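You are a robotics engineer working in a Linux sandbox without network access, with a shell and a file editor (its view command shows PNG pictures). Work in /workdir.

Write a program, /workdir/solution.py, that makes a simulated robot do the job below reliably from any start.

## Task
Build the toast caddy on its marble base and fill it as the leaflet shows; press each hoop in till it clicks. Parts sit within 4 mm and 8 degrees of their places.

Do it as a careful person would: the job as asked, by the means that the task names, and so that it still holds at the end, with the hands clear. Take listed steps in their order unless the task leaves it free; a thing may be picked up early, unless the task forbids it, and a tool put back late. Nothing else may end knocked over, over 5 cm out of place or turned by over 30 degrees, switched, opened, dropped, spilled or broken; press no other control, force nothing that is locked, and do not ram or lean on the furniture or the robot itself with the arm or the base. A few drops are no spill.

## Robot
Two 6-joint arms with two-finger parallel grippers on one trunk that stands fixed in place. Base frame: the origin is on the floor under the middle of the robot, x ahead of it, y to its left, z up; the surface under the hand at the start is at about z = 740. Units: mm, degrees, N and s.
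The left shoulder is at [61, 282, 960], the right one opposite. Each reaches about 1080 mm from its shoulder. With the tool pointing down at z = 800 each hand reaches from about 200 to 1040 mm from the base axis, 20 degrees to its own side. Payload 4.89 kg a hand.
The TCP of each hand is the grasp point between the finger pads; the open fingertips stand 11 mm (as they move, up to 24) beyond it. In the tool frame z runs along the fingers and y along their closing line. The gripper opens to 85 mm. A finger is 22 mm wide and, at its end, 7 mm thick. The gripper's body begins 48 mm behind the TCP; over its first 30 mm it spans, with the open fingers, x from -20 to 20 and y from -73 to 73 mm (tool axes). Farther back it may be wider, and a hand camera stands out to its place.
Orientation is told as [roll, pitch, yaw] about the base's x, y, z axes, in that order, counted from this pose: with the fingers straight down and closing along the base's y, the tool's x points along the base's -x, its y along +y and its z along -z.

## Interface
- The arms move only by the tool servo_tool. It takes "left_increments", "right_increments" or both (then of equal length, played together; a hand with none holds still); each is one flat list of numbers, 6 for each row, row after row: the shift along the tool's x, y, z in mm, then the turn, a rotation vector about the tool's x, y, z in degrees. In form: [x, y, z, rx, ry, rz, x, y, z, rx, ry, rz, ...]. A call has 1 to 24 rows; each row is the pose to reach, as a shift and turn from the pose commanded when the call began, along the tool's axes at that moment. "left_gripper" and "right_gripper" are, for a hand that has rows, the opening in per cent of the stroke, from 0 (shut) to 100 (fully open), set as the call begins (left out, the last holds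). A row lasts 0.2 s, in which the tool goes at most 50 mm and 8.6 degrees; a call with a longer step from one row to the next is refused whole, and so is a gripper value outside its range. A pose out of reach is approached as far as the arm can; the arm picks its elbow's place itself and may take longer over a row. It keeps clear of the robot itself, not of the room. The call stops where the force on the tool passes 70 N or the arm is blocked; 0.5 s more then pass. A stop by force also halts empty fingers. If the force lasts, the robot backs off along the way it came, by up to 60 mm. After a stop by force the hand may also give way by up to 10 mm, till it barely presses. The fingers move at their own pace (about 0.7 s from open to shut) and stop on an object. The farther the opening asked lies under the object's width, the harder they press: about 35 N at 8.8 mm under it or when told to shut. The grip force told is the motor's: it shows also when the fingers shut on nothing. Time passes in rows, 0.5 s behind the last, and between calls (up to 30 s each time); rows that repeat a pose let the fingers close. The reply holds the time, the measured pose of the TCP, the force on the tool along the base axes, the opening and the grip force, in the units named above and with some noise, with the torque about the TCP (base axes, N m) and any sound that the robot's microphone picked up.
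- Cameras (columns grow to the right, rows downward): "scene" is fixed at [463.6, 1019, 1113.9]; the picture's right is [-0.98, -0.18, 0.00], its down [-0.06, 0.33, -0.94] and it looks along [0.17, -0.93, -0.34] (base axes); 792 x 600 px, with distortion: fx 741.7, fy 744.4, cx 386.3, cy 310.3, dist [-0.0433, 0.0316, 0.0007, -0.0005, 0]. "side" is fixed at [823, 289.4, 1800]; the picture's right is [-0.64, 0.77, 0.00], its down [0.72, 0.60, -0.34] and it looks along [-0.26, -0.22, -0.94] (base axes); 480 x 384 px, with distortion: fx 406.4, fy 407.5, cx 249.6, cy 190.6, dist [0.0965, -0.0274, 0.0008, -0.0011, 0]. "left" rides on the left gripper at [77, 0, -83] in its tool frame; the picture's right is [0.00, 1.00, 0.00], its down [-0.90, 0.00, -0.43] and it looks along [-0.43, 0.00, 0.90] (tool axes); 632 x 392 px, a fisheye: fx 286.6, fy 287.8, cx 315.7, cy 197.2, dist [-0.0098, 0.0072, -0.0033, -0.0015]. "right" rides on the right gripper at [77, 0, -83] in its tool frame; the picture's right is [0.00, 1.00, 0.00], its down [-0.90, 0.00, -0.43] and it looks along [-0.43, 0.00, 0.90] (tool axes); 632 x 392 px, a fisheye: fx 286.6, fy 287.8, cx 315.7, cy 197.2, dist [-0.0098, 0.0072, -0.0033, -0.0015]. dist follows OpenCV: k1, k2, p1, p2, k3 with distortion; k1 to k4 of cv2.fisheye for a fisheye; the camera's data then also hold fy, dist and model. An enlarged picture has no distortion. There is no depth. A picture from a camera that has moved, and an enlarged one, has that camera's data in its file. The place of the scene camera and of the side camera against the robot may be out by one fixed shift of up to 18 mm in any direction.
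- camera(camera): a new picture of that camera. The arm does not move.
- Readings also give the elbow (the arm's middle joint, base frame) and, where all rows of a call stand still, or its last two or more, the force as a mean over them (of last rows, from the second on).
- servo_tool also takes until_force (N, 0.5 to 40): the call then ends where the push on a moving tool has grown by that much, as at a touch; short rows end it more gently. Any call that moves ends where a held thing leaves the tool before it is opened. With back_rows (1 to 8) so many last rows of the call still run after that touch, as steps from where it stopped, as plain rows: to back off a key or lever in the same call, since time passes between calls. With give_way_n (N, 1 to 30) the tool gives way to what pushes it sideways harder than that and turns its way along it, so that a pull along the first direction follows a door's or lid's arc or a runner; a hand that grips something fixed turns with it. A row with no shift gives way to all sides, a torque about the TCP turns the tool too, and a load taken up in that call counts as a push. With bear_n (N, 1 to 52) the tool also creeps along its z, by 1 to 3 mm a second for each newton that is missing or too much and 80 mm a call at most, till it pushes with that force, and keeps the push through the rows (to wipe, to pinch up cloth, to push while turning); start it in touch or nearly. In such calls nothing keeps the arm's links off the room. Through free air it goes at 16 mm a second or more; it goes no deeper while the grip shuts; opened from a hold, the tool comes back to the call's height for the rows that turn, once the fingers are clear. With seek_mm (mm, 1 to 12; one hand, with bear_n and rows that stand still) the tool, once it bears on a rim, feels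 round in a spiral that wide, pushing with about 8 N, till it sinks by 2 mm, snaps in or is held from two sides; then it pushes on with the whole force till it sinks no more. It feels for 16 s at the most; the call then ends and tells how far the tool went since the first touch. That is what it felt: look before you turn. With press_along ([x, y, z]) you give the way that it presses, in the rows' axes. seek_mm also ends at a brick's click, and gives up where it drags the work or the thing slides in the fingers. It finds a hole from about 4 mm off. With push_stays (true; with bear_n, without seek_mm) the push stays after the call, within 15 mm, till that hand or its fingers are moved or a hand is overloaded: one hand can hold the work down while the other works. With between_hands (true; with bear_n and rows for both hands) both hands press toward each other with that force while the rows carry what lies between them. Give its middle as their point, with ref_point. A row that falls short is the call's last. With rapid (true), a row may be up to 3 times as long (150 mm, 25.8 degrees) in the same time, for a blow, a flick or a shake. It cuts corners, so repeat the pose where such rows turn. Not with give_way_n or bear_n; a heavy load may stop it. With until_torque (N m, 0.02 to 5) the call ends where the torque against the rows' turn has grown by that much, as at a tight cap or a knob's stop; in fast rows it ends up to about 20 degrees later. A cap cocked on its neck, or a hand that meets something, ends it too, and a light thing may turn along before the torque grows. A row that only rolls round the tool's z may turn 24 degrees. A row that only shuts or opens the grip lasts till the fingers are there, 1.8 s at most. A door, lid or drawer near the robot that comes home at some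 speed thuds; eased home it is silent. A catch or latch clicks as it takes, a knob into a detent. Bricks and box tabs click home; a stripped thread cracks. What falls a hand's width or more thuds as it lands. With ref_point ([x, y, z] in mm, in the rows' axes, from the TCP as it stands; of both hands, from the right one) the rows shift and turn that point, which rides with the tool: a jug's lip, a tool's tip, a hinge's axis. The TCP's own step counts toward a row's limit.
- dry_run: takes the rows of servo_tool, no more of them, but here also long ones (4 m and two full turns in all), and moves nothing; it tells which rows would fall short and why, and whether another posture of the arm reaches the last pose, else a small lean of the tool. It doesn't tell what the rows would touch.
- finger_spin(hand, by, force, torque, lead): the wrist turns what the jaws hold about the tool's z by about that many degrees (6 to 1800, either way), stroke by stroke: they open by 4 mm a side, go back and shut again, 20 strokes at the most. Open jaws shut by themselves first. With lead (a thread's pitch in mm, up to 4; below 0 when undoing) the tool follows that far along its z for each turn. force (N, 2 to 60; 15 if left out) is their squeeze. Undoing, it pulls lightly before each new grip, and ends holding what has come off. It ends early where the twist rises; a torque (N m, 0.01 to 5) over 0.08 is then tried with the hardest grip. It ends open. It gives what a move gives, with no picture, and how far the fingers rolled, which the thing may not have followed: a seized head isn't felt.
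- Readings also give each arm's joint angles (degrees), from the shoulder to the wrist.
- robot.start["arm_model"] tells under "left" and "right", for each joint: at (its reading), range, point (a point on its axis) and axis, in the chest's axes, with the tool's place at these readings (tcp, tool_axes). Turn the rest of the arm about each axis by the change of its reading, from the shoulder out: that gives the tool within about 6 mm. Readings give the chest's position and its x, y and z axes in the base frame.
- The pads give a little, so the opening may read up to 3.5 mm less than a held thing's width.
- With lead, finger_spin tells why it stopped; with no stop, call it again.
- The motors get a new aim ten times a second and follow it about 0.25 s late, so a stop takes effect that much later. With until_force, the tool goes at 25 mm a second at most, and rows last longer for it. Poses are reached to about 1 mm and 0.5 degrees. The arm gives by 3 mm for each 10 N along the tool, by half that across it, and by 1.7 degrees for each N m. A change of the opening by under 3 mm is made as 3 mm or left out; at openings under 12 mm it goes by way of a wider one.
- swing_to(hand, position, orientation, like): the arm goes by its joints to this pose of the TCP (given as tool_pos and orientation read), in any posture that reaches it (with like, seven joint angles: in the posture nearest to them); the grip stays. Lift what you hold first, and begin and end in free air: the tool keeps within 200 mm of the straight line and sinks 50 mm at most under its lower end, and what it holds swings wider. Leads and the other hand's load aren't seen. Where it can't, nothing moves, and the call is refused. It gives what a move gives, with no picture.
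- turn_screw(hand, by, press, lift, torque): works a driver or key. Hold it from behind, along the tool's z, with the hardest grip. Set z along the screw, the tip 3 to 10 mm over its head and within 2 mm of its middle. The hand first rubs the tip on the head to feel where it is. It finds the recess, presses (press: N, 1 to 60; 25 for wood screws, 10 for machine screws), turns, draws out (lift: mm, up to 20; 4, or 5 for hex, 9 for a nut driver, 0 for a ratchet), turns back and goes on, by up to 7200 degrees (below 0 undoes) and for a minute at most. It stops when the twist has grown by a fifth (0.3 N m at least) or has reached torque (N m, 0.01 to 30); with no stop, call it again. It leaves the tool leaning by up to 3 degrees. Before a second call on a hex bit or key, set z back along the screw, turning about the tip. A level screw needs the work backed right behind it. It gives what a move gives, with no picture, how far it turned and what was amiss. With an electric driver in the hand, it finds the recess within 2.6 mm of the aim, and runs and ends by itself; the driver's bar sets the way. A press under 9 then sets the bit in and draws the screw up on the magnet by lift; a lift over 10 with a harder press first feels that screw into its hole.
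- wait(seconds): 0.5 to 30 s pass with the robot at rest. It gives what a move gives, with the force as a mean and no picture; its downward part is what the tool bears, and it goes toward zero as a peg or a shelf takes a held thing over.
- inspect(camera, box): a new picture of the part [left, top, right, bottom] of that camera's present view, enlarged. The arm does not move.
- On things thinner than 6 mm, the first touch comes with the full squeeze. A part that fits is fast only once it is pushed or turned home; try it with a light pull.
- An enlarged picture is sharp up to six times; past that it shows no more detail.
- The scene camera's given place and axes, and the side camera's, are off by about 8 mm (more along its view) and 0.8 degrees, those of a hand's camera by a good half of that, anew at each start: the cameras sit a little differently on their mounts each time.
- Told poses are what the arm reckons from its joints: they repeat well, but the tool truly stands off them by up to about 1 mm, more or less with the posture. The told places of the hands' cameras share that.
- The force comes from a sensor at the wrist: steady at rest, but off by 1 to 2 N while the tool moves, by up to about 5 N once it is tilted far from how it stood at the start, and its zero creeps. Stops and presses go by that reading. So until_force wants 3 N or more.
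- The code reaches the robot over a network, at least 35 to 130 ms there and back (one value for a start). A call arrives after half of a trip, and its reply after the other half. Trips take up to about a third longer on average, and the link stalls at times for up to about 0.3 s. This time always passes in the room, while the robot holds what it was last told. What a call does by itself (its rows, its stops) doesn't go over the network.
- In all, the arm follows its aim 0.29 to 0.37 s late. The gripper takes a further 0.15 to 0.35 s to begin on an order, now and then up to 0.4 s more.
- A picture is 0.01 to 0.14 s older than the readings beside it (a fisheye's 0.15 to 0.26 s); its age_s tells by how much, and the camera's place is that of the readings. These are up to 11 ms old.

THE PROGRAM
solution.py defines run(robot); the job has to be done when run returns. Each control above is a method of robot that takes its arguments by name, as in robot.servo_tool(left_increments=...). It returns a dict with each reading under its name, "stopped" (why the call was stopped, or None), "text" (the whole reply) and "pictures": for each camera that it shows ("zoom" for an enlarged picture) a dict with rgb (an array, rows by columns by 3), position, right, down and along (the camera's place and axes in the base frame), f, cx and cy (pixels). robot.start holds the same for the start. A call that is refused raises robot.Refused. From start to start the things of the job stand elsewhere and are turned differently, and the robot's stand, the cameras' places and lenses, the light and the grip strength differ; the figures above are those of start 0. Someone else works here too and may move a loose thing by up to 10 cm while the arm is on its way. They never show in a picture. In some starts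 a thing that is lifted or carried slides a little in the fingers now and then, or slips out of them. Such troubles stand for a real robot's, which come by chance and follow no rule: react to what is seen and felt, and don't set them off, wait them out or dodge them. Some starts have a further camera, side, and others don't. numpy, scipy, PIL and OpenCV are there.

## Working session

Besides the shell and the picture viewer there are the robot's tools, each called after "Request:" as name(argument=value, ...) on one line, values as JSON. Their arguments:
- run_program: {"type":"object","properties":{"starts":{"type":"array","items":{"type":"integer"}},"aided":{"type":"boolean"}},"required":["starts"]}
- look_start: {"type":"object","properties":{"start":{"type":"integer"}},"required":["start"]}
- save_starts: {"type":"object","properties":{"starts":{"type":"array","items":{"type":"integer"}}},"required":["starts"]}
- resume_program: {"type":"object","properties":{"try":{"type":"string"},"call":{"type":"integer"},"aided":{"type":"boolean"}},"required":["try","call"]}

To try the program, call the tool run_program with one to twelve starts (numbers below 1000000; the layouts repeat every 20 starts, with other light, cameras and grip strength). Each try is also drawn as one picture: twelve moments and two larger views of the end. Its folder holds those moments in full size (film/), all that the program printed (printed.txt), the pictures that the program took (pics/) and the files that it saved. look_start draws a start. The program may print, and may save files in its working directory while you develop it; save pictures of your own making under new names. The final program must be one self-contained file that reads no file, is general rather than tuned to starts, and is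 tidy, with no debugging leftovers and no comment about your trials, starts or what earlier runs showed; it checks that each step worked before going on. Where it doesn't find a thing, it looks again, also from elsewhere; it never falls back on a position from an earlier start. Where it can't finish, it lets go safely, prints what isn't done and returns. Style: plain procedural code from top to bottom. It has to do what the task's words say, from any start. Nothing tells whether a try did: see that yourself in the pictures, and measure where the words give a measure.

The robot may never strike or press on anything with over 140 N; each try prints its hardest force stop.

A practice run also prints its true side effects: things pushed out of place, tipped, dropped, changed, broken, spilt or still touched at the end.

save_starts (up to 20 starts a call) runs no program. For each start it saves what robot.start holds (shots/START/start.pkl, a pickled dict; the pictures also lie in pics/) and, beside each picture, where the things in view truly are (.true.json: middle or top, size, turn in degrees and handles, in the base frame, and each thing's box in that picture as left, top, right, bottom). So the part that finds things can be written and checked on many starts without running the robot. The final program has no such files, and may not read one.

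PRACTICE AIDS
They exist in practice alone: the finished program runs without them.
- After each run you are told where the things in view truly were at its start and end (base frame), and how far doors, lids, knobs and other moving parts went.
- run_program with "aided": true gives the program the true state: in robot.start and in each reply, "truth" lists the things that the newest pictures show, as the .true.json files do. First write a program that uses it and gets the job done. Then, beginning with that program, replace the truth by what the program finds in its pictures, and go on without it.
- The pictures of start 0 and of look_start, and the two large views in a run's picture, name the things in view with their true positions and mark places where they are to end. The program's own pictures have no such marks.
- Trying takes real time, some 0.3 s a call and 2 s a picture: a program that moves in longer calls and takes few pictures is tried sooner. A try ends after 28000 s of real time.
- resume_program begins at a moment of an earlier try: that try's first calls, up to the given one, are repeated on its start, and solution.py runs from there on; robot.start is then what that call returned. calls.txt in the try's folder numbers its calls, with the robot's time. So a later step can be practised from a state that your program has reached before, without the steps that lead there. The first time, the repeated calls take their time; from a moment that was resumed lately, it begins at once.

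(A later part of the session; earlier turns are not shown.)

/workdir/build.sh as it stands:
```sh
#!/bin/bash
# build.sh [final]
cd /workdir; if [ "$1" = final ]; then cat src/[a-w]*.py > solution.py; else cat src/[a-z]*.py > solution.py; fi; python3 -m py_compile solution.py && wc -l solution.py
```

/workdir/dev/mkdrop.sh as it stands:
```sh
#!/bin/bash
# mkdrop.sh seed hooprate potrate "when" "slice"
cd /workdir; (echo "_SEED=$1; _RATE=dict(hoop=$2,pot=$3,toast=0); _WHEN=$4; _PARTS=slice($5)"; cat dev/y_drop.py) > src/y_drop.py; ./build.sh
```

```bash
cd /workdir && cat src/f_task.py src/x_debug.py
```

```text
# ---------------------------------------------------------------- putting parts in

def watch(hand, part):
    """Stations the free hand, on its own side, so that its camera sees the part's place from the side."""
    height, angle = {"hoop": (30, 62), "pot": (26, 25), "toast": (60, 62)}[part["kind"]]
    target = placed(state["base"], np.append(part["place"][0][:2], height))
    yaw = -side_of(hand) * max(angle - side_of(hand) * yaw_of(state["base"]), 25)
    goal = viewpoint(hand, target, yaw, 58, 315)
    if miss(hand, goal) > 5:
        rise(hand)
        move(hand, goal, STROKE)


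def two_views(hand, part, pose):
    """The part and the base as both cameras see them."""
    corners = np.vstack([placed(pose, part["box"]), top_corners(state["base"], BASE_SIZE)])
    own = look(hand, corners)
    refit_base(own)
    return [own, registered(look(other(hand), corners))]


def measure_in_hand(hand):
    part, _ = state["held"][hand]
    pose = held_pose(hand)
    pivot = local(pose, placed(tool_pose(hand), (0, 0, 12)))
    pose, support = fit_or_widen(part["outline"], pose, two_views(hand, part, pose), (2, 1.2, 2, 2, 4, 1), pivot)
    if support < 0.45:
        raise Setback(f"the {part['kind']} is not seen in the hand")
    state["held"][hand] = part, compose(inverse(tool_pose(hand)), pose)


def line_up(hand, part):
    """Brings the held part over its place, and corrects for how it sits in the fingers."""
    def goal():
        return tool_for(hand, shifted(place_of(part), (0, 0, part["gap"])))

    for _ in range(4):
        if feel(hand, goal()):
            move(hand, moved_by(hand, 7 * UP))
        measure_in_hand(hand)
        if miss(hand, goal()) < 4:
            break
    else:
        raise Setback(f"the {part['kind']} cannot be brought over its place")
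    settle(hand, goal())
    foot = (0, 0, part["box"][0, 2])
    for _ in range(3):
        shift = (placed(place_of(part), foot) - placed(held_pose(hand), foot)) * [1, 1, 0]
        if np.linalg.norm(shift) > 0.72:
            move(hand, moved_by(hand, shift))


def push_till_click(hand, most, travel_limit):
    """Presses down a little at a time, till the click is heard, the force is reached or the way is used up."""
    start = tool_pose(hand)
    for _ in range(int(travel_limit / 2)):
        if state["clicked"] or state["reply"][hand + "_wrist_force"][2] > most:
            break
        servo(hand, [np.append(-2 * UP @ start[1], np.zeros(3))] * 2)


def press_hoop(hand, part):
    """Presses on the middle of the bar with the shut fingertips, set crosswise to it."""
    tool = compose(place_of(part), ((HOOP_HEIGHT + fingertip_reach(0)) * UP, yawed(90 * side_of(hand)) @ DOWN))
    rise(hand, tool[0][2] + 20)
    move(hand, shifted(tool, (0, 0, -20)), 0)
    settle(hand, shifted(tool, (0, 0, -20)))
    if feel(hand, shifted(tool, (0, 0, 4))):
        push_till_click(hand, 55, 30)


def put_in(hand, part):
    def height():
        return local(place_of(part), held_pose(hand)[0])[2]

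    travel(hand, tool_for(hand, place_of(part)))
    if not refit_base(look(hand, top_corners(state["base"], BASE_SIZE))):
        find_base(other(hand))
        raise Setback("the base is not where it was")
    watch(other(hand), part)
    line_up(hand, part)
    state["clicked"] = False
    goal = moved_by(hand, -(height() + (0.5 if part["kind"] == "toast" else 3)) * UP)
    feel(hand, goal)
    if part["kind"] != "toast" and 6 < height() < HOLE_DEPTH - 1.2:
        feel(hand, goal, 12)
    if height() > 6:
        raise Setback(f"the {part['kind']} does not go in")
    if part["kind"] == "hoop":
        push_till_click(hand, 0.45 * grip_force(hand), 10)
    let_go(hand)


def pose_in_seat(hand, part):
    """The pose of the part, if it is seen at its place."""
    travel(hand, compose(place_of(part), part["grip"]))
    watch(other(hand), part)
    views = two_views(hand, part, place_of(part))
    outline = above(part["outline"], 2 - part["place"][0][2])
    pose, support = fit_or_widen(outline, place_of(part), views, (2, 1.5, 1.5, 2, 2, 1))
    return pose if support > 0.55 else None


# ---------------------------------------------------------------- the job

def find(part):
    """The poses at which the part, or others like it, can be had. If it was last seen at its place, that comes first."""
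    place = place_of(part)[0]
    if state["last seen"] is not None and np.linalg.norm((state["last seen"] - place)[:2]) < 30:
        pose = pose_in_seat(nearer_hand(place), part)
        if pose is not None and (in_place(part, pose) or part["kind"] == "toast"):
            return [pose]
    poses = {"hoop": find_hoops, "pot": partial(find_pot, part), "toast": find_toast}[part["kind"]]()
    if not poses:
        raise Setback(f"no {part['kind']} is to be seen")
    return poses


def holder():
    return next(iter(state["held"]))


def install(part):
    """Seats the part, starting from whatever the hands hold and the cameras see."""
    if not state["held"]:
        poses = find(part)
        if in_place(part, poses[0]):
            if part["kind"] == "hoop" and not state["clicked"]:
                travel(nearer_hand(poses[0][0]), compose(place_of(part), part["grip"]))
                press_hoop(nearer_hand(poses[0][0]), part)
            return
        pick(part, *choose_grip(part, poses))
    if state["held"][holder()][1][1][2, 2] > 0.7:
        set_down(holder(), 60)
        raise Setback(f"the {part['kind']} was upside down and has been laid on its side")
    if crosswise(state["held"][holder()][1]):
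        hand_over(holder())
    hand = holder()
    put_in(hand, part)
    if part["kind"] == "hoop" and not state["clicked"]:
        press_hoop(hand, part)
    pose = pose_in_seat(hand, part)
    if pose is None or not in_place(part, pose):
        raise Setback(f"the {part['kind']} does not sit in its place")


def recover():
    """Draws both hands back out of whatever they were at, the empty ones first."""
    for hand in sorted(HANDS, key=lambda hand: hand in state["held"]):
        if hand not in state["held"] and opening_of(hand) < 12:
            set_opening(hand, 15.5)
        if tool_pose(hand)[1][2, 2] > -0.98:
            with suppress(Setback):
                back_off(hand, 70)
                rise(hand)
            move(hand, parking(hand))
        rise(hand)


def persist(name, step, *arguments):
    """Tries a step, several times if need be. Returns whether it was done."""
    for attempt in range(8):
        try:
            if attempt:
                recover()
            step(*arguments)
            return True
        except Setback as setback:
            print(f"{name}: {setback}")
    return False


def withdraw():
    recover()
    for hand in list(state["held"]):
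        set_down(hand)
    for hand in HANDS:
        park(hand)


def run(robot):
    state.clear()
    state.update({"robot": robot, "reply": dict(robot.start), "table": TABLE_Z, "held": {}, "clicked": False,
                  "to do": make_parts(), "done": [], "lens": {hand: robot.start["pictures"][hand] for hand in HANDS},
                  "balance": {hand: np.ones(3, np.float32) for hand in HANDS}})
    state["mount"] = {hand: compose(inverse(tool_pose(hand)), camera_pose(state["lens"][hand])) for hand in HANDS}
    state["base"] = spot_base([make_view(hand, state["lens"][hand]) for hand in HANDS])[0]
    if all(persist(f"{hand} camera", calibrate_camera, hand) for hand in ("right", "left")):
        for part in list(state["to do"]):
            state.update({"last seen": None, "grips tried": [], "clicked": False})
            if not persist(part["name"], install, part):
                break
            state["done"].append(state["to do"].pop(0))
    persist("withdrawing", withdraw)
    if state["to do"]:
        print("Not done:", ", ".join(part["name"] for part in state["to do"]))
    else:
        print("The caddy is built and filled.")


# ================================================================ DEBUG ONLY
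import pickle, sys, traceback, time
_D = dict(log=None, views=[], fits=[], truth={}, lasttruth=[])
def _ps(p): return '%s %s' % (np.round(p[0], 1).tolist(), Rotation.from_matrix(p[1]).as_euler('xyz', degrees=True).round(1).tolist())
def _log(*a):
    _D['log'].write('%6.1f #%d ' % (state.get('reply', {}).get('clock', 0), _D.get('n', 0)) + ' '.join(str(x) for x in a) + '\n'); _D['log'].flush()
_print = print
def print(*a):
    _log('PRINT', *a); _print('%.0f' % state['reply']['clock'], *a)
_command = command
def command(control, **k):
    r = _command(control, **k); _D['n'] = _D.get('n', 0) + 1
    if 'truth' in r: _D['lasttruth'] = r['truth']
    if control == 'servo_tool':
        for h in HANDS:
            if h + '_increments' in k:
                _log('  servo', h, len(k[h + '_increments']) // 6, {q: round(v, 1) for q, v in k.items() if 'incr' not in q and not isinstance(v, list)}, r[h + '_tool_pos'], r[h + '_orientation'], 'F', r[h + '_wrist_force'], 'w', r[h + '_width'], r[h + '_gripper_force'], (r['stopped'] or '')[:110], r.get('heard', ''), r['text'][:300].replace('\n', ' ') if 'short' in r['text'] else '')
    return r
_make_view = make_view
def make_view(hand, picture):
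    v = _make_view(hand, picture); v['id'] = len(_D['views'])
    q = {k: x for k, x in v.items() if k not in ('image', 'rgb')}
    q.update(jpg=cv2.imencode('.jpg', v['rgb'], [cv2.IMWRITE_JPEG_QUALITY, 97, cv2.IMWRITE_JPEG_SAMPLING_FACTOR, cv2.IMWRITE_JPEG_SAMPLING_FACTOR_444])[1], truth=_D['lasttruth'], by=[f.name for f in traceback.extract_stack()[-6:-1]], clock=state['reply']['clock'], call=_D.get('n', 0))
    _D['views'].append(q); return v
_above = above
def above(outline, level):
    f = _above(outline, level); f.inner = (outline, level); return f
def _oname(o):
    if hasattr(o, 'inner'): n, k = _oname(o.inner[0]); return n, dict(k, above=o.inner[1])
    if isinstance(o, partial): return o.func.__name__, {k: (v.__name__ if callable(v) else v) for k, v in o.keywords.items()}
    return o.__name__, {}
def _near(name, pose):
    key, off = {'hoop': ('hoop', 33.2), 'toast': ('toast', 38), 'pot': ('pot', 0), 'base': ('marble', -11)}.get(name.split('_')[0], (None, 0))
    c = placed(pose, (0, 0, off)); L = [t for t in _D['lasttruth'] if key and key in t['name']]
    if not L: return ''
    t = min(L, key=lambda t: np.linalg.norm(c - t['centre']))
    return 'ERR %s true yaw %s tilt %s' % ((c - t['centre']).round(1).tolist(), t.get('yaw'), t.get('tilt'))
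_fit = fit
def fit(outline, pose, views, spread, pivot=(0, 0, 0), **k):
    p, s = _fit(outline, pose, views, spread, pivot, **k); by = traceback.extract_stack()[-2].name
    d = compose(inverse(pose), p); n = _oname(outline)
    _log('FIT%d' % len(_D['fits']), by, n[0], [v['id'] for v in views], 'sup %.2f' % s, _ps(p), 'delta', _ps(d), _near(n[0], p))
    _D['fits'].append(dict(by=by, outline=n, guess=pose, views=[(v['id'], v['tool']) for v in views], load=[v.get('load') for v in views], spread=spread, pivot=pivot, pose=p, support=s, hoops={q['slot'] for q in state['done'] if 'slot' in q}, mount=dict(state['mount']), clock=state['reply']['clock']))
    return p, s
def _traced(f):
    def g(*a, **k):
        _log('>', f.__name__, [x['name'] if isinstance(x, dict) and 'name' in x else x for x in a if isinstance(x, (str, float, int)) or isinstance(x, dict) and 'name' in x]); return f(*a, **k)
    return g
for _n in 'calibrate_camera pick hand_over put_in line_up press_hoop pose_in_seat recover examine_pot examine_hoop find_base install set_down withdraw'.split():
    if _n in globals(): globals()[_n] = _traced(globals()[_n])
_choose = choose_grip
def choose_grip(part, poses):
    t0 = time.process_time(); r = _choose(part, poses); hand, pose, tool, opening = r
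    others = [q for q in poses if np.linalg.norm(q[0] - pose[0]) > 1]
    _log('GRIP', len(poses), hand, _ps(pose), 'tool', tool[0].round(1), 'yaw/tilt', np.round(np.hstack(yaw_and_tilt(tool[1]))), 'open', opening, 'clear %.1f' % clearance(tool, opening, fingertip_reach(part['width']), surroundings(pose[0], others, [])), 'cpu %.1f' % (time.process_time() - t0))
    return r
_run = run
def run(robot):
    _D.update(log=open('log.txt', 'w'), views=[], fits=[], n=0, ends=[])
    t0, c0 = time.time(), time.process_time()
    try: _run(robot)
    except Exception:
        _log(traceback.format_exc()); _print(traceback.format_exc()[-900:])
    finally:
        _log('END', 'real %.0f s cpu %.0f s' % (time.time() - t0, time.process_time() - c0)); pickle.dump(dict(views=_D['views'], fits=_D['fits'], ends=_D['ends'], state={k: v for k, v in state.items() if k in ('mount', 'balance', 'table', 'base', 'stand', 'rack', 'lens')}), open('log.pkl', 'wb'))
```

```bash
cd /workdir && cat dev/y_drop.py dev/picks.py dev/show.py dev/sub.py; ls runs | tail -8; ls runs/022_start2; grep -n -B12 -A12 "left the tool" runs/022_start2/log.txt | cut -c1-260 | sed -n 1,200p | grep -n -B14 -A6 "PRINT hoop 4: stopped"
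```

```text
# DEBUG: artificial drops. _MODE: which kinds, how often
_rnd = None
_servo0 = servo
_D['armed'] = None
_close0 = close_on
def close_on(hand, part, pose):
    global _rnd
    _close0(hand, part, pose)
    if _rnd is None: _rnd = np.random.default_rng(int(abs(state['lens']['left']['f'] * 1000)) + _SEED)
    n = _D.setdefault('drops', {}).get(part['name'], 0)
    _D['armed'] = None
    if _rnd.random() < _RATE[part['kind']] * (0.25 if n else 1) and n < 2:
        _D['armed'] = int(_rnd.choice(_WHEN)); _D['drops'][part['name']] = n + 1
def servo(hand, rows, opening=None, **options):
    if _D['armed'] is not None and hand in state['held'] and len(state['held']) == 1:
        if _D['armed'] == 0:
            _D['armed'] = None; opening = state['held'][hand][0]['width'] + 8; options.pop('until_force', None)
            rows = list(rows)[:int(_rnd.integers(3, 8))]
            _log('DROPPING'); _servo0(hand, rows, opening, **options)
            _servo0(hand, [np.zeros(6)] * 2, 0)
            state["last seen"] = held_pose(hand)[0]; del state['held'][hand]; raise Setback('dropped')
        _D['armed'] -= 1
    return _servo0(hand, rows, opening, **options)
_parts0 = make_parts
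def make_parts(): return _parts0()[_PARTS]
_run3 = run
def run(robot):
    global _rnd
    _rnd = None; _D['armed'] = None; _D['drops'] = {}
    _run3(robot)
import sys,glob,re
for run in sorted(glob.glob('/workdir/runs/'+sys.argv[1]+'*')):
    L=open(run+'/log.txt').read().split('\n'); print('==',run[-11:])
    for i,l in enumerate(L):
        if 'PRINT' in l: print('    ',re.sub(r'#\d+ PRINT','',l)[:110])
        if ' GRIP ' in l and (len(sys.argv)>2 or not re.search(r'\] \[-?\d\.\d, -?\d\.\d, ',l)):
            print(re.sub(r'#\d+ GRIP|cpu.*','',l))
            for j in range(i+1,len(L)):
                if "_gripper': 0.0" in L[j]:
                    for k in (j-2,j-1,j,j+1):
                        if 'servo' in L[k]: print('      ',re.sub(r'.*servo|stopped in row \d+ \(\w+ hand\): the force on the tool| by as much.*','',L[k])[:120])
                    break
                if 'PRINT' in L[j]: break
exec(open('/workdir/dev/off.py').read())
# show.py run cols cell f12 v3 ...
L=load(sys.argv[1]); ims=[]
for a in sys.argv[4:]:
    if a[0]=='v': ims.append(label(getview(L,int(a[1:]))['rgb'][:,:,::-1].copy(),a))
    else:
        f,o,V=getfit(L,int(a[1:]))
        for v in V: ims.append(label(draw(v,o,f['pose']),'%s v%d %.2f'%(a,v['id'],f['support'])))
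sheet(ims,int(sys.argv[2]),int(sys.argv[3]))
def sub(p,*pairs):
    s=open(p).read()
    for a,b in pairs:
        assert s.count(a)==1,(p,a,s.count(a)); s=s.replace(a,b)
    open(p,'w').write(s)
021_start13
021_start2
021_start7
021_start8
022_start10
022_start2
022_start4
022_start8
calls.txt
film
film.png
log.pkl
log.txt
pics
printed.txt
solution.py
1-232- 263.7 #148 FIT77 examine_hoop hoop_outline [37, 38, 39] sup 0.97 [564.6, 190.5, 766.9] [-101.7, 4.9, -79.8] delta [0.0, -0.0, 0.0] [-0.0, -0.0, 0.0] ERR [0.5, 0.9, 0.2] true yaw 100.0 tilt 101
2-233- 263.7 #148 FIT78 examine_hoop hoop_outline [37, 38, 39] sup 0.97 [564.7, 190.6, 766.9] [101.7, -4.9, 100.2] delta [-0.0, -1.5, 0.4] [-1.1, -0.2, -0.6] ERR [0.5, 0.9, 0.2] true yaw 100.0 tilt 101
3-234- 263.7 #148 FIT79 examine_hoop hoop_outline [37, 38, 39] sup 0.97 [564.7, 190.6, 766.9] [101.7, -4.9, 100.2] delta [-0.0, -0.0, 0.0] [-0.0, 0.0, 0.0] ERR [0.6, 0.9, 0.2] true yaw 100.0 tilt 101
4-235- 263.7 #148 FIT80 examine_hoop hoop_outline [37, 38, 39] sup 0.97 [564.6, 190.6, 766.9] [-101.7, 4.9, -79.8] delta [1.3, -1.0, 0.3] [-1.0, -2.1, 0.2] ERR [0.5, 0.9, 0.2] true yaw 100.0 tilt 101
5-236- 263.7 #148 FIT81 examine_hoop hoop_outline [37, 38, 39] sup 0.97 [564.7, 190.5, 766.9] [-101.7, 4.9, -79.8] delta [0.0, -0.0, 0.0] [-0.0, -0.0, 0.0] ERR [0.6, 0.9, 0.2] true yaw 100.0 tilt 101
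6-237- 263.7 #150 GRIP 2 left [564.6, 190.6, 766.9] [-101.7, 4.9, -79.8] tool [588.7 225.8 787.9] yaw/tilt [11. -0. -3. -0.] open 16.0 clear 38.8 cpu 0.2
7-238- 263.7 #150 > pick ['hoop 4', 'left', 16.0]
8-239- 268.9 #151   servo left 13 {'left_gripper': 18.8} [585.4, 225.5, 872.4] [0.1, -2.8, 11.0] F [0.5, 0.5, 0.0] w 15.6 0.1   
9-240- 270.4 #152   servo left 4 {} [584.9, 224.7, 852.6] [-0.2, -3.2, 11.0] F [0.8, -0.1, 0.4] w 15.6 0.0   
10-241- 273.8 #153   servo left 14 {'until_force': 5.0} [588.8, 225.7, 794.6] [-0.2, -3.2, 11.0] F [0.9, 0.5, 0.1] w 15.6 0.0   
11-242- 273.8 #154 FIT82 pick hoop_outline [41] sup 0.95 [564.5, 190.4, 766.0] [-101.8, 4.9, -79.9] delta [0.2, 0.9, -0.0] [-0.1, 0.0, 0.0] ERR [0.4, 0.7, -0.8] true yaw 100.0 tilt 101
12-243- 276.1 #155   servo left 8 {'until_force': 4.0} [588.7, 225.9, 786.3] [-0.2, -3.2, 11.0] F [0.6, 0.4, 0.5] w 15.6 0.0   
13-244: 278.0 #156   servo left 1 {'left_gripper': 0.0} [589.9, 225.8, 789.1] [-0.2, -3.2, 11.0] F [1.6, -0.3, 1.8] w 0.0 30.1 stopped in row 1 (left hand): the held thing left the tool; the commanded pose is now the measured one  
14:245: 278.0 #156 PRINT hoop 4: stopped in row 1 (left hand): the held thing left the tool; the commanded pose is now the measured one
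15-246- 278.0 #156 > recover []
16-247- 279.2 #157   servo left 1 {'left_gripper': 18.2} [589.7, 225.8, 788.0] [-0.2, -3.2, 11.0] F [0.5, 0.2, 0.1] w 16.1 0.1   
17-248- 281.1 #158   servo left 6 {} [589.8, 225.9, 872.6] [-0.2, -3.2, 11.0] F [0.2, 0.4, -0.4] w 16.1 0.1   
18-249- 281.1 #158 > install ['hoop 4']
19-250- 282.9 #159   servo left 6 {'left_gripper': 100.0} [468.7, 218.1, 961.8] [-0.2, -4.2, 27.3] F [0.6, 0.5, -0.2] w 85.2 0.1   
20-251- 282.9 #160 FIT83 hoops_in_stand stand_outline [42] sup 0.96 [526.2, 249.5, 764.1] [0.0, -0.0, -2.8] delta [-0.3, 0.2, 0.0] [0.0, -0.0, 0.1] 
```

```bash
cd /workdir && sed -n 343,356p src/c_vision.py; cat leaf.py; ls v | head -50
```

```text
        columns = np.clip(np.rint(changes @ rows.T / EDGE_STEP).astype(int) + middle, 0, 2 * middle)
        score = merit[np.arange(len(table)), columns].mean(1)
        score *= 1 - 0.004 * np.sum((changes / np.maximum(spread, 1e-3)) ** 2, axis=1)
        kept = changes[np.argsort(-score)[:15]]
    return kept[0]


def fit(outline, pose, views, spread, pivot=(0, 0, 0)):
    """Fits an outline to the views, starting from a pose that is off by about the spread
    (mm along and degrees about the part's axes, through the pivot).
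    Returns the pose and the share of the outline that lies on edges."""
    spread, pivot = np.array(spread, float), np.array(pivot, float)
    frame, drift, support = shifted(pose, pivot), np.zeros(6), 0.0
    for reach in (2.5 * max(spread[:3].max(), 0.7 * spread[3:].max()) + 2, 2.0, 1.2, 1.0):
import cv2,numpy as np,json,pickle
ims=[]
for s in range(20):
    im=cv2.imread(f'shots/{s}/pics/000_scene.png')
    T=[t for t in json.load(open(f'shots/{s}/pics/000_scene.true.json'))['things'] if t['name']=='leaflet']
    g=cv2.GaussianBlur(im,(0,0),1)
    d=pickle.load(open(f'shots/{s}/start.pkl','rb'))['pictures']['scene']
    B=[t for t in json.load(open(f'shots/{s}/pics/000_side.true.json'))['things'] if 'cooling' in t['name']][0]['centre']
    x0=B[0]+172; y0=B[1]+305
    if T: x0=T[0]['centre'][0]-96; y0=T[0]['centre'][1]
    u,v=np.meshgrid(np.linspace(250,-250,330),np.linspace(330,-10,230))
    P=np.stack([x0+v*0.45,y0+u,740+v*0.89],-1)-d['position']
    z=P@d['along']; mx=(P@d['right']/z*d['f']+d['cx']).astype('f4'); my=(P@d['down']/z*d['f']+d['cy']).astype('f4')
    ims.append(cv2.remap(im,mx,my,cv2.INTER_CUBIC))
cv2.imwrite('v/leaf.png',np.vstack([np.hstack(ims[i:i+5]) for i in range(0,20,5)]))
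a.png
b.png
leaf.png
scene0.png
scene12.png
scene16.png
scene4.png
scene8.png
```

```bash
cd /workdir && dev/mkdrop.sh 3 0 0.95 "[0,1,2,2,3,4]" "5,7"
```

```text
1788 solution.py
```

Request:
run_program(starts=[0,4,7,9,13,10], aided=true)

```text
start 0: the program ran to its end; ended at 305 s after 153 calls; force stops 0; side effects: none; picture: runs/023_start0/film.png
truly, at the start (base frame, mm): marble caddy base middle [670.0, 97.0, 751.0], turned -4.0 degrees; red jam pot middle [499.0, 416.0, 762.0], turned -93.0 degrees; blue butter pot middle [599.0, 571.0, 762.0], turned -144.0 degrees; toast triangle middle [675.0, -106.0, 788.0], turned 0.0 degrees; toast triangle middle [675.0, -172.0, 788.0], turned 0.0 degrees; toast triangle middle [675.0, -238.0, 788.0], turned 0.0 degrees; toast triangle middle [675.0, -304.0, 788.0], turned 0.0 degrees; copper hoop middle [634.0, 485.0, 783.0], turned 0.0 degrees; copper hoop middle [634.0, 435.0, 783.0], turned 0.0 degrees; copper hoop middle [634.0, 385.0, 783.0], turned 0.0 degrees; copper hoop middle [634.0, 335.0, 783.0], turned 0.0 degrees; copper hoop middle [634.0, 285.0, 783.0], turned 0.0 degrees; blue cooling board middle [694.0, -205.0, 759.0], turned -90.0 degrees; black parts board middle [694.0, 385.0, 752.0], turned -90.0 degrees; napkin middle [676.0, -470.0, 763.0], its own corners [[683.0, -485.0, 741.0], [739.0, -551.0, 745.0], [752.0, -479.0, 771.0], [557.0, -383.0, 743.0]], 23% lying open; leaflet middle [959.0, 113.0, 873.0], turned -93.0 degrees
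truly, at the end (base frame, mm): marble caddy base middle [670.0, 97.0, 751.0], turned -4.0 degrees; red jam pot middle [664.0, 14.0, 768.0], turned 59.0 degrees; blue butter pot middle [675.0, 180.0, 768.0], turned -176.0 degrees; toast triangle middle [675.0, -106.0, 788.0], turned 0.0 degrees; toast triangle middle [675.0, -172.0, 788.0], turned 0.0 degrees; toast triangle middle [675.0, -238.0, 788.0], turned 0.0 degrees; toast triangle middle [675.0, -304.0, 788.0], turned 0.0 degrees; copper hoop middle [634.0, 485.0, 783.0], turned 0.0 degrees; copper hoop middle [634.0, 435.0, 783.0], turned 0.0 degrees; copper hoop middle [634.0, 385.0, 783.0], turned 0.0 degrees; copper hoop middle [634.0, 335.0, 783.0], turned 0.0 degrees; copper hoop middle [634.0, 285.0, 783.0], turned 0.0 degrees; napkin middle [676.0, -470.0, 763.0], its own corners [[683.0, -485.0, 741.0], [739.0, -551.0, 745.0], [752.0, -479.0, 771.0], [557.0, -383.0, 743.0]], 23% lying open; black parts board middle [694.0, 385.0, 752.0], turned -90.0 degrees
86 butter pot: dropped
219 jam pot: the pot slipped out of the fingers
305 The caddy is built and filled.

start 4: the program ran to its end; ended at 429 s after 442 calls; force stops 0; side effects: none; picture: runs/023_start4/film.png
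truly, at the start (base frame, mm): marble caddy base middle [645.0, -5.0, 751.0], turned 11.0 degrees; red jam pot middle [501.0, 173.0, 762.0], turned 91.0 degrees; blue butter pot middle [529.0, 255.0, 768.0], turned 83.0 degrees; toast triangle middle [665.0, -202.0, 788.0], turned -3.0 degrees; toast triangle middle [661.0, -268.0, 788.0], turned -3.0 degrees; toast triangle middle [657.0, -334.0, 788.0], turned -3.0 degrees; toast triangle middle [653.0, -400.0, 788.0], turned -3.0 degrees; copper hoop middle [634.0, 385.0, 783.0], turned 0.0 degrees; copper hoop middle [634.0, 335.0, 783.0], turned 0.0 degrees; copper hoop middle [634.0, 285.0, 783.0], turned 0.0 degrees; copper hoop middle [634.0, 235.0, 783.0], turned 0.0 degrees; copper hoop middle [634.0, 185.0, 783.0], turned 0.0 degrees; blue cooling board middle [678.0, -302.0, 759.0], turned -93.0 degrees; black parts board middle [694.0, 285.0, 752.0], turned -90.0 degrees; napkin middle [676.0, -570.0, 763.0], its own corners [[683.0, -585.0, 741.0], [739.0, -651.0, 745.0], [752.0, -579.0, 771.0], [557.0, -483.0, 743.0]], 23% lying open
truly, at the end (base frame, mm): marble caddy base middle [645.0, -5.0, 751.0], turned 11.0 degrees; red jam pot middle [501.0, 173.0, 762.0], turned 91.0 degrees; blue butter pot middle [633.0, 70.0, 776.0], turned 14.0 degrees; toast triangle middle [665.0, -202.0, 788.0], turned -3.0 degrees; toast triangle middle [661.0, -268.0, 788.0], turned -3.0 degrees; toast triangle middle [657.0, -334.0, 788.0], turned -3.0 degrees; toast triangle middle [653.0, -400.0, 788.0], turned -3.0 degrees; copper hoop middle [634.0, 385.0, 783.0], turned 0.0 degrees; copper hoop middle [634.0, 335.0, 783.0], turned 0.0 degrees; copper hoop middle [634.0, 285.0, 783.0], turned 0.0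 degrees; copper hoop middle [634.0, 235.0, 783.0], turned 0.0 degrees; copper hoop middle [634.0, 185.0, 783.0], turned 0.0 degrees; napkin middle [676.0, -570.0, 763.0], its own corners [[683.0, -585.0, 741.0], [739.0, -651.0, 745.0], [752.0, -579.0, 771.0], [557.0, -483.0, 743.0]], 23% lying open; blue cooling board middle [678.0, -302.0, 759.0], turned -93.0 degrees; black parts board middle [694.0, 285.0, 752.0], turned -90.0 degrees
99 butter pot: dropped
145 butter pot: the hand met something on its way down
188 butter pot: the hand met something on its way down
237 butter pot: the hand met something on its way down
282 butter pot: the hand met something on its way down
330 butter pot: the hand met something on its way down
374 butter pot: the hand met something on its way down
422 butter pot: the hand met something on its way down
429 Not done: butter pot, jam pot

start 7: the program ran to its end; ended at 309 s after 158 calls; force stops 0; side effects: none; picture: runs/023_start7/film.png
truly, at the start (base frame, mm): marble caddy base middle [675.0, 37.0, 751.0], turned 8.0 degrees; red jam pot middle [720.0, 389.0, 772.0], turned 104.0 degrees; blue butter pot middle [600.0, 519.0, 762.0], turned -23.0 degrees; toast triangle middle [675.0, -156.0, 788.0], turned 0.0 degrees; toast triangle middle [675.0, -222.0, 788.0], turned 0.0 degrees; toast triangle middle [675.0, -288.0, 788.0], turned 0.0 degrees; toast triangle middle [675.0, -354.0, 788.0], turned 0.0 degrees; copper hoop middle [634.0, 435.0, 783.0], turned 0.0 degrees; copper hoop middle [634.0, 385.0, 783.0], turned 0.0 degrees; copper hoop middle [634.0, 335.0, 783.0], turned 0.0 degrees; copper hoop middle [634.0, 285.0, 783.0], turned 0.0 degrees; copper hoop middle [634.0, 235.0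, 783.0], turned 0.0 degrees; black parts board middle [694.0, 335.0, 752.0], turned -90.0 degrees; blue cooling board middle [694.0, -255.0, 759.0], turned -90.0 degrees; napkin middle [676.0, -520.0, 763.0], its own corners [[683.0, -535.0, 741.0], [739.0, -601.0, 745.0], [752.0, -529.0, 771.0], [557.0, -433.0, 743.0]], 23% lying open
truly, at the end (base frame, mm): marble caddy base middle [675.0, 37.0, 751.0], turned 8.0 degrees; red jam pot middle [688.0, -44.0, 768.0], turned -34.0 degrees; blue butter pot middle [664.0, 119.0, 768.0], turned -128.0 degrees; toast triangle middle [675.0, -156.0, 788.0], turned 0.0 degrees; toast triangle middle [675.0, -222.0, 788.0], turned 0.0 degrees; toast triangle middle [675.0, -288.0, 788.0], turned 0.0 degrees; toast triangle middle [675.0, -354.0, 788.0], turned 0.0 degrees; copper hoop middle [634.0, 435.0, 783.0], turned 0.0 degrees; copper hoop middle [634.0, 385.0, 783.0], turned 0.0 degrees; copper hoop middle [634.0, 335.0, 783.0], turned 0.0 degrees; copper hoop middle [634.0, 285.0, 783.0], turned 0.0 degrees; copper hoop middle [634.0, 235.0, 783.0], turned 0.0 degrees; napkin middle [676.0, -520.0, 763.0], its own corners [[683.0, -535.0, 741.0], [739.0, -601.0, 745.0], [752.0, -529.0, 771.0], [557.0, -433.0, 743.0]], 23% lying open; black parts board middle [694.0, 335.0, 752.0], turned -90.0 degrees; blue cooling board middle [694.0, -255.0, 759.0], turned -90.0 degrees
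62 butter pot: the pot is not where it was
92 butter pot: the pot slipped out of the fingers
200 jam pot: dropped
309 The caddy is built and filled.

start 9: the program ran to its end; ended at 197 s after 97 calls; force stops 0; side effects: none; picture: runs/023_start9/film.png
truly, at the start (base frame, mm): marble caddy base middle [598.0, 51.0, 751.0], turned -18.0 degrees; red jam pot middle [759.0, 23.0, 762.0], turned 3.0 degrees; blue butter pot middle [446.0, 405.0, 762.0], turned -95.0 degrees; toast triangle middle [625.0, -156.0, 788.0], turned 0.0 degrees; toast triangle middle [625.0, -222.0, 788.0], turned 0.0 degrees; toast triangle middle [625.0, -288.0, 788.0], turned 0.0 degrees; toast triangle middle [625.0, -354.0, 788.0], turned 0.0 degrees; copper hoop middle [582.0, 465.0, 783.0], turned -2.0 degrees; copper hoop middle [580.0, 415.0, 783.0], turned -2.0 degrees; copper hoop middle [578.0, 365.0, 783.0], turned -2.0 degrees; copper hoop middle [576.0, 315.0, 783.0], turned -2.0 degrees; copper hoop middle [574.0, 265.0, 783.0], turned -2.0 degrees; black parts board middle [638.0, 363.0, 752.0], turned -92.0 degrees; blue cooling board middle [644.0, -255.0, 759.0], turned -90.0 degrees; napkin middle [626.0, -520.0, 763.0], its own corners [[633.0, -535.0, 741.0], [689.0, -601.0, 745.0], [702.0, -529.0, 771.0], [507.0, -433.0, 743.0]], 23% lying open; leaflet middle [900.0, 56.0, 873.0], turned -90.0 degrees
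truly, at the end (base frame, mm): marble caddy base middle [598.0, 51.0, 751.0], turned -18.0 degrees; red jam pot middle [573.0, -27.0, 768.0], turned 77.0 degrees; blue butter pot middle [623.0, 130.0, 768.0], turned -117.0 degrees; toast triangle middle [625.0, -156.0, 788.0], turned 0.0 degrees; toast triangle middle [625.0, -222.0, 788.0], turned 0.0 degrees; toast triangle middle [625.0, -288.0, 788.0], turned 0.0 degrees; toast triangle middle [625.0, -354.0, 788.0], turned 0.0 degrees; copper hoop middle [582.0, 465.0, 783.0], turned -2.0 degrees; copper hoop middle [580.0, 415.0, 783.0], turned -2.0 degrees; copper hoop middle [578.0, 365.0, 783.0], turned -2.0 degrees; copper hoop middle [576.0, 315.0, 783.0], turned -2.0 degrees; copper hoop middle [574.0, 265.0, 783.0], turned -2.0 degrees; napkin middle [626.0, -520.0, 763.0], its own corners [[633.0, -535.0, 741.0], [689.0, -601.0, 745.0], [702.0, -529.0, 771.0], [507.0, -433.0, 743.0]], 23% lying open; black parts board middle [638.0, 363.0, 752.0], turned -92.0 degrees; blue cooling board middle [644.0, -255.0, 759.0], turned -90.0 degrees
168 jam pot: the pot slipped out of the fingers
197 The caddy is built and filled.

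start 13: the program ran to its end; ended at 345 s after 1028 calls; force stops 0; side effects: none; picture: runs/023_start13/film.png
truly, at the start (base frame, mm): marble caddy base middle [697.0, 94.0, 751.0], turned -34.0 degrees; red jam pot middle [853.0, 375.0, 768.0], turned -51.0 degrees; blue butter pot middle [769.0, 391.0, 772.0], turned 87.0 degrees; toast triangle middle [653.0, -103.0, 788.0], turned -1.0 degrees; toast triangle middle [652.0, -169.0, 788.0], turned -1.0 degrees; toast triangle middle [651.0, -235.0, 788.0], turned -1.0 degrees; toast triangle middle [651.0, -301.0, 788.0], turned -1.0 degrees; copper hoop middle [626.0, 485.0, 783.0], turned 0.0 degrees; copper hoop middle [627.0, 435.0, 783.0], turned 0.0 degrees; copper hoop middle [627.0, 385.0, 783.0], turned 0.0 degrees; copper hoop middle [627.0, 335.0, 783.0], turned 0.0 degrees; copper hoop middle [627.0, 285.0, 783.0], turned 0.0 degrees; black parts board middle [687.0, 385.0, 752.0], turned -90.0 degrees; blue cooling board middle [671.0, -202.0, 759.0], turned -91.0 degrees; leaflet middle [964.0, 113.0, 873.0], turned -91.0 degrees; napkin middle [676.0, -470.0, 763.0], its own corners [[683.0, -485.0, 741.0], [739.0, -551.0, 745.0], [752.0, -479.0, 771.0], [557.0, -383.0, 743.0]], 23% lying open
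truly, at the end (base frame, mm): marble caddy base middle [697.0, 94.0, 751.0], turned -34.0 degrees; red jam pot middle [853.0, 375.0, 768.0], turned -51.0 degrees; blue butter pot middle [743.0, 162.0, 768.0], turned -39.0 degrees; toast triangle middle [653.0, -103.0, 788.0], turned -1.0 degrees; toast triangle middle [652.0, -169.0, 788.0], turned -1.0 degrees; toast triangle middle [651.0, -235.0, 788.0], turned -1.0 degrees; toast triangle middle [651.0, -301.0, 788.0], turned -1.0 degrees; copper hoop middle [626.0, 485.0, 783.0], turned 0.0 degrees; copper hoop middle [627.0, 435.0, 783.0], turned 0.0 degrees; copper hoop middle [627.0, 385.0, 783.0], turned 0.0 degrees; copper hoop middle [627.0, 335.0, 783.0], turned 0.0 degrees; copper hoop middle [627.0, 285.0, 783.0], turned 0.0 degrees; napkin middle [676.0, -470.0, 763.0], its own corners [[683.0, -485.0, 741.0], [739.0, -551.0, 745.0], [752.0, -479.0, 771.0], [557.0, -383.0, 743.0]], 23% lying open; black parts board middle [687.0, 385.0, 752.0], turned -90.0 degrees
101 butter pot: the pot slipped out of the fingers
137 jam pot: no hand can get at the pot
164 jam pot: no hand can get at the pot
192 jam pot: no hand can get at the pot
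219 jam pot: no hand can get at the pot
246 jam pot: no hand can get at the pot
274 jam pot: no hand can get at the pot
301 jam pot: no hand can get at the pot
329 jam pot: no hand can get at the pot
345 Not done: jam pot

start 10: the program ran to its end; ended at 178 s after 90 calls; force stops 0; side effects: none; picture: runs/023_start10/film.png
truly, at the start (base frame, mm): marble caddy base middle [718.0, 133.0, 751.0], turned -6.0 degrees; red jam pot middle [607.0, 172.0, 762.0], turned -102.0 degrees; blue butter pot middle [866.0, 533.0, 772.0], turned -25.0 degrees; toast triangle middle [725.0, -56.0, 788.0], turned 0.0 degrees; toast triangle middle [725.0, -122.0, 788.0], turned 0.0 degrees; toast triangle middle [725.0, -188.0, 788.0], turned 0.0 degrees; toast triangle middle [725.0, -254.0, 788.0], turned 0.0 degrees; copper hoop middle [667.0, 532.0, 783.0], turned 3.0 degrees; copper hoop middle [670.0, 482.0, 783.0], turned 3.0 degrees; copper hoop middle [673.0, 433.0, 783.0], turned 3.0 degrees; copper hoop middle [676.0, 383.0, 783.0], turned 3.0 degrees; copper hoop middle [679.0, 333.0, 783.0], turned 3.0 degrees; black parts board middle [733.0, 436.0, 752.0], turned -87.0 degrees; blue cooling board middle [744.0, -155.0, 759.0], turned -90.0 degrees; napkin middle [726.0, -420.0, 763.0], its own corners [[733.0, -435.0, 741.0], [789.0, -501.0, 745.0], [802.0, -429.0, 771.0], [607.0, -333.0, 743.0]], 23% lying open
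truly, at the end (base frame, mm): marble caddy base middle [718.0, 133.0, 751.0], turned -6.0 degrees; red jam pot middle [711.0, 50.0, 768.0], turned -17.0 degrees; blue butter pot middle [726.0, 214.0, 768.0], turned -139.0 degrees; toast triangle middle [725.0, -56.0, 788.0], turned 0.0 degrees; toast triangle middle [725.0, -122.0, 788.0], turned 0.0 degrees; toast triangle middle [725.0, -188.0, 788.0], turned 0.0 degrees; toast triangle middle [725.0, -254.0, 788.0], turned 0.0 degrees; copper hoop middle [667.0, 532.0, 783.0], turned 3.0 degrees; copper hoop middle [670.0, 482.0, 783.0], turned 3.0 degrees; copper hoop middle [673.0, 433.0, 783.0], turned 3.0 degrees; copper hoop middle [676.0, 383.0, 783.0], turned 3.0 degrees; copper hoop middle [679.0, 333.0, 783.0], turned 3.0 degrees; napkin middle [726.0, -420.0, 763.0], its own corners [[733.0, -435.0, 741.0], [789.0, -501.0, 745.0], [802.0, -429.0, 771.0], [607.0, -333.0, 743.0]], 23% lying open; black parts board middle [733.0, 436.0, 752.0], turned -87.0 degrees
86 butter pot: the pot slipped out of the fingers
154 jam pot: the pot slipped out of the fingers
178 The caddy is built and filled.
```

```bash
cd /workdir && python3 dev/picks.py 023_start4 all | cut -c1-220 | head -40; grep -n "examine_pot pot_outline" runs/023_start13/log.txt | sed -n 9,16p | cut -c1-220; grep -n "GRIP" runs/023_start13/log.txt | cut -c1-220;  grep -c dry runs/023_start13/calls.txt; grep dry runs/023_start13/calls.txt | sed -n 5,12p | cut -c1-400
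```

```text
== /023_start4
  66.0  1 left [529.4, 255.6, 768.4] [0.9, -21.3, -3.4] tool [520.4 255.8 791.4] yaw/tilt [ -3.   1. -21.  -0.] open 66.0 clear 50.0 
        left 15 {'until_force': 5.0} [520.3, 255.4, 791.1] [0.9, -21.6, -3.1] F [-1.6, 0.4, 0.4] w 66.4 0.2   
        left 1 {'left_gripper': 0.0} [520.2, 255.4, 791.3] [0.9, -21.6, -3.2] F [-1.5, 0.6, 0.4] w 43.6 26.8   
        left 9 {'until_force': 10} [519.9, 255.5, 822.7] [0.9, -21.6, -3.2] F [-1.0, 0.7, -1.6] w 43.6 26.5   
       98.7  butter pot: dropped
 129.8  1 left [633.0, 70.5, 775.1] [0.2, 48.0, -57.2] tool [624.7  83.6 780.2] yaw/tilt [-57.   0. -27.  -0.] open 66.0 clear -7.0 
      144.6  butter pot: the hand met something on its way down
 177.6  1 left [632.7, 70.5, 775.7] [-0.1, -48.3, 122.8] tool [624.2  83.6 780.9] yaw/tilt [123.  -0.  27.  -0.] open 66.0 clear -5.6 
      188.4  butter pot: the hand met something on its way down
 222.8  1 left [632.9, 70.5, 775.3] [0.2, 48.2, -57.2] tool [624.6  83.6 780.4] yaw/tilt [-58.   0. -27.  -0.] open 66.0 clear -6.4 
      237.3  butter pot: the hand met something on its way down
 270.4  1 left [632.8, 70.3, 775.2] [-0.0, -47.9, 122.8] tool [624.4  83.4 780.2] yaw/tilt [123.  -0.  27.  -0.] open 54.0 clear -7.0 
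      281.5  butter pot: the hand met something on its way down
 315.5  1 left [633.0, 70.7, 775.5] [0.2, 48.3, -57.2] tool [624.6  83.8 780.6] yaw/tilt [-57.   0. -27.   0.] open 66.0 clear -6.0 
      330.3  butter pot: the hand met something on its way down
 363.2  1 left [632.6, 70.3, 775.7] [0.1, -48.4, 122.8] tool [624.2  83.3 780.8] yaw/tilt [123.  -0.  27.  -0.] open 66.0 clear -5.8 
      373.9  butter pot: the hand met something on its way down
 408.1  1 left [632.7, 70.4, 775.4] [0.2, 48.2, -57.2] tool [624.4  83.5 780.5] yaw/tilt [-57.   0. -27.   0.] open 66.0 clear -6.0 
      422.3  butter pot: the hand met something on its way down
      429.2  Not done: butter pot, jam pot
101: 191.8 #309 FIT26 examine_pot pot_outline [35, 36, 37] sup 0.90 [852.7, 375.6, 768.0] [0.8, -20.6, 177.3] delta [0.6, 0.1, -0.1] [0.4, -1.2, -0.0] ERR [-0.3, 0.6, -0.0] true yaw -51.0 tilt 21
102: 191.8 #309 FIT27 examine_pot pot_outline [35, 36, 37] sup 0.90 [852.7, 375.6, 768.0] [0.8, -20.7, 177.3] delta [0.0, -0.0, -0.0] [-0.0, -0.0, 0.0] ERR [-0.3, 0.6, -0.0] true yaw -51.0 tilt 21
111: 219.1 #430 FIT28 examine_pot pot_outline [40, 41, 42] sup 0.93 [852.8, 375.6, 767.9] [0.7, -20.8, 177.3] delta [0.5, 0.1, 0.0] [0.3, -1.3, -0.0] ERR [-0.2, 0.6, -0.1] true yaw -51.0 tilt 21
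112: 219.1 #430 FIT29 examine_pot pot_outline [40, 41, 42] sup 0.92 [852.8, 375.6, 767.9] [0.7, -20.8, 177.3] delta [0.0, 0.0, 0.0] [0.0, -0.0, -0.0] ERR [-0.2, 0.6, -0.1] true yaw -51.0 tilt 21
121: 246.5 #551 FIT30 examine_pot pot_outline [45, 46, 47] sup 0.93 [852.9, 375.7, 768.1] [1.0, -21.0, 177.3] delta [0.5, 0.2, 0.1] [0.5, -1.6, -0.0] ERR [-0.1, 0.7, 0.1] true yaw -51.0 tilt 21
122: 246.5 #551 FIT31 examine_pot pot_outline [45, 46, 47] sup 0.93 [852.9, 375.7, 768.1] [0.9, -21.0, 177.3] delta [0.0, -0.0, -0.0] [-0.0, 0.0, 0.0] ERR [-0.1, 0.7, 0.1] true yaw -51.0 tilt 21
131: 273.9 #672 FIT32 examine_pot pot_outline [50, 51, 52] sup 0.93 [852.7, 375.8, 767.9] [1.0, -20.8, 177.3] delta [0.4, 0.2, 0.1] [0.5, -1.4, -0.0] ERR [-0.3, 0.8, -0.1] true yaw -51.0 tilt 21
132: 273.9 #672 FIT33 examine_pot pot_outline [50, 51, 52] sup 0.93 [852.7, 375.8, 767.9] [1.0, -20.8, 177.3] delta [0.0, 0.0, -0.0] [-0.0, -0.0, 0.0] ERR [-0.3, 0.8, -0.1] true yaw -51.0 tilt 21
40:  68.0 #35 GRIP 1 left [769.2, 391.0, 772.3] [0.1, 0.0, -0.0] tool [769.2 391.  797.1] yaw/tilt [-0.  0.  0. -0.] open 66.0 clear 50.0 cpu 0.3
897
72 137.9 s dry_run
73 138.0 s dry_run
74 138.1 s dry_run
75 138.2 s dry_run
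76 138.3 s dry_run
77 138.4 s dry_run
78 138.5 s dry_run
79 138.6 s dry_run
```

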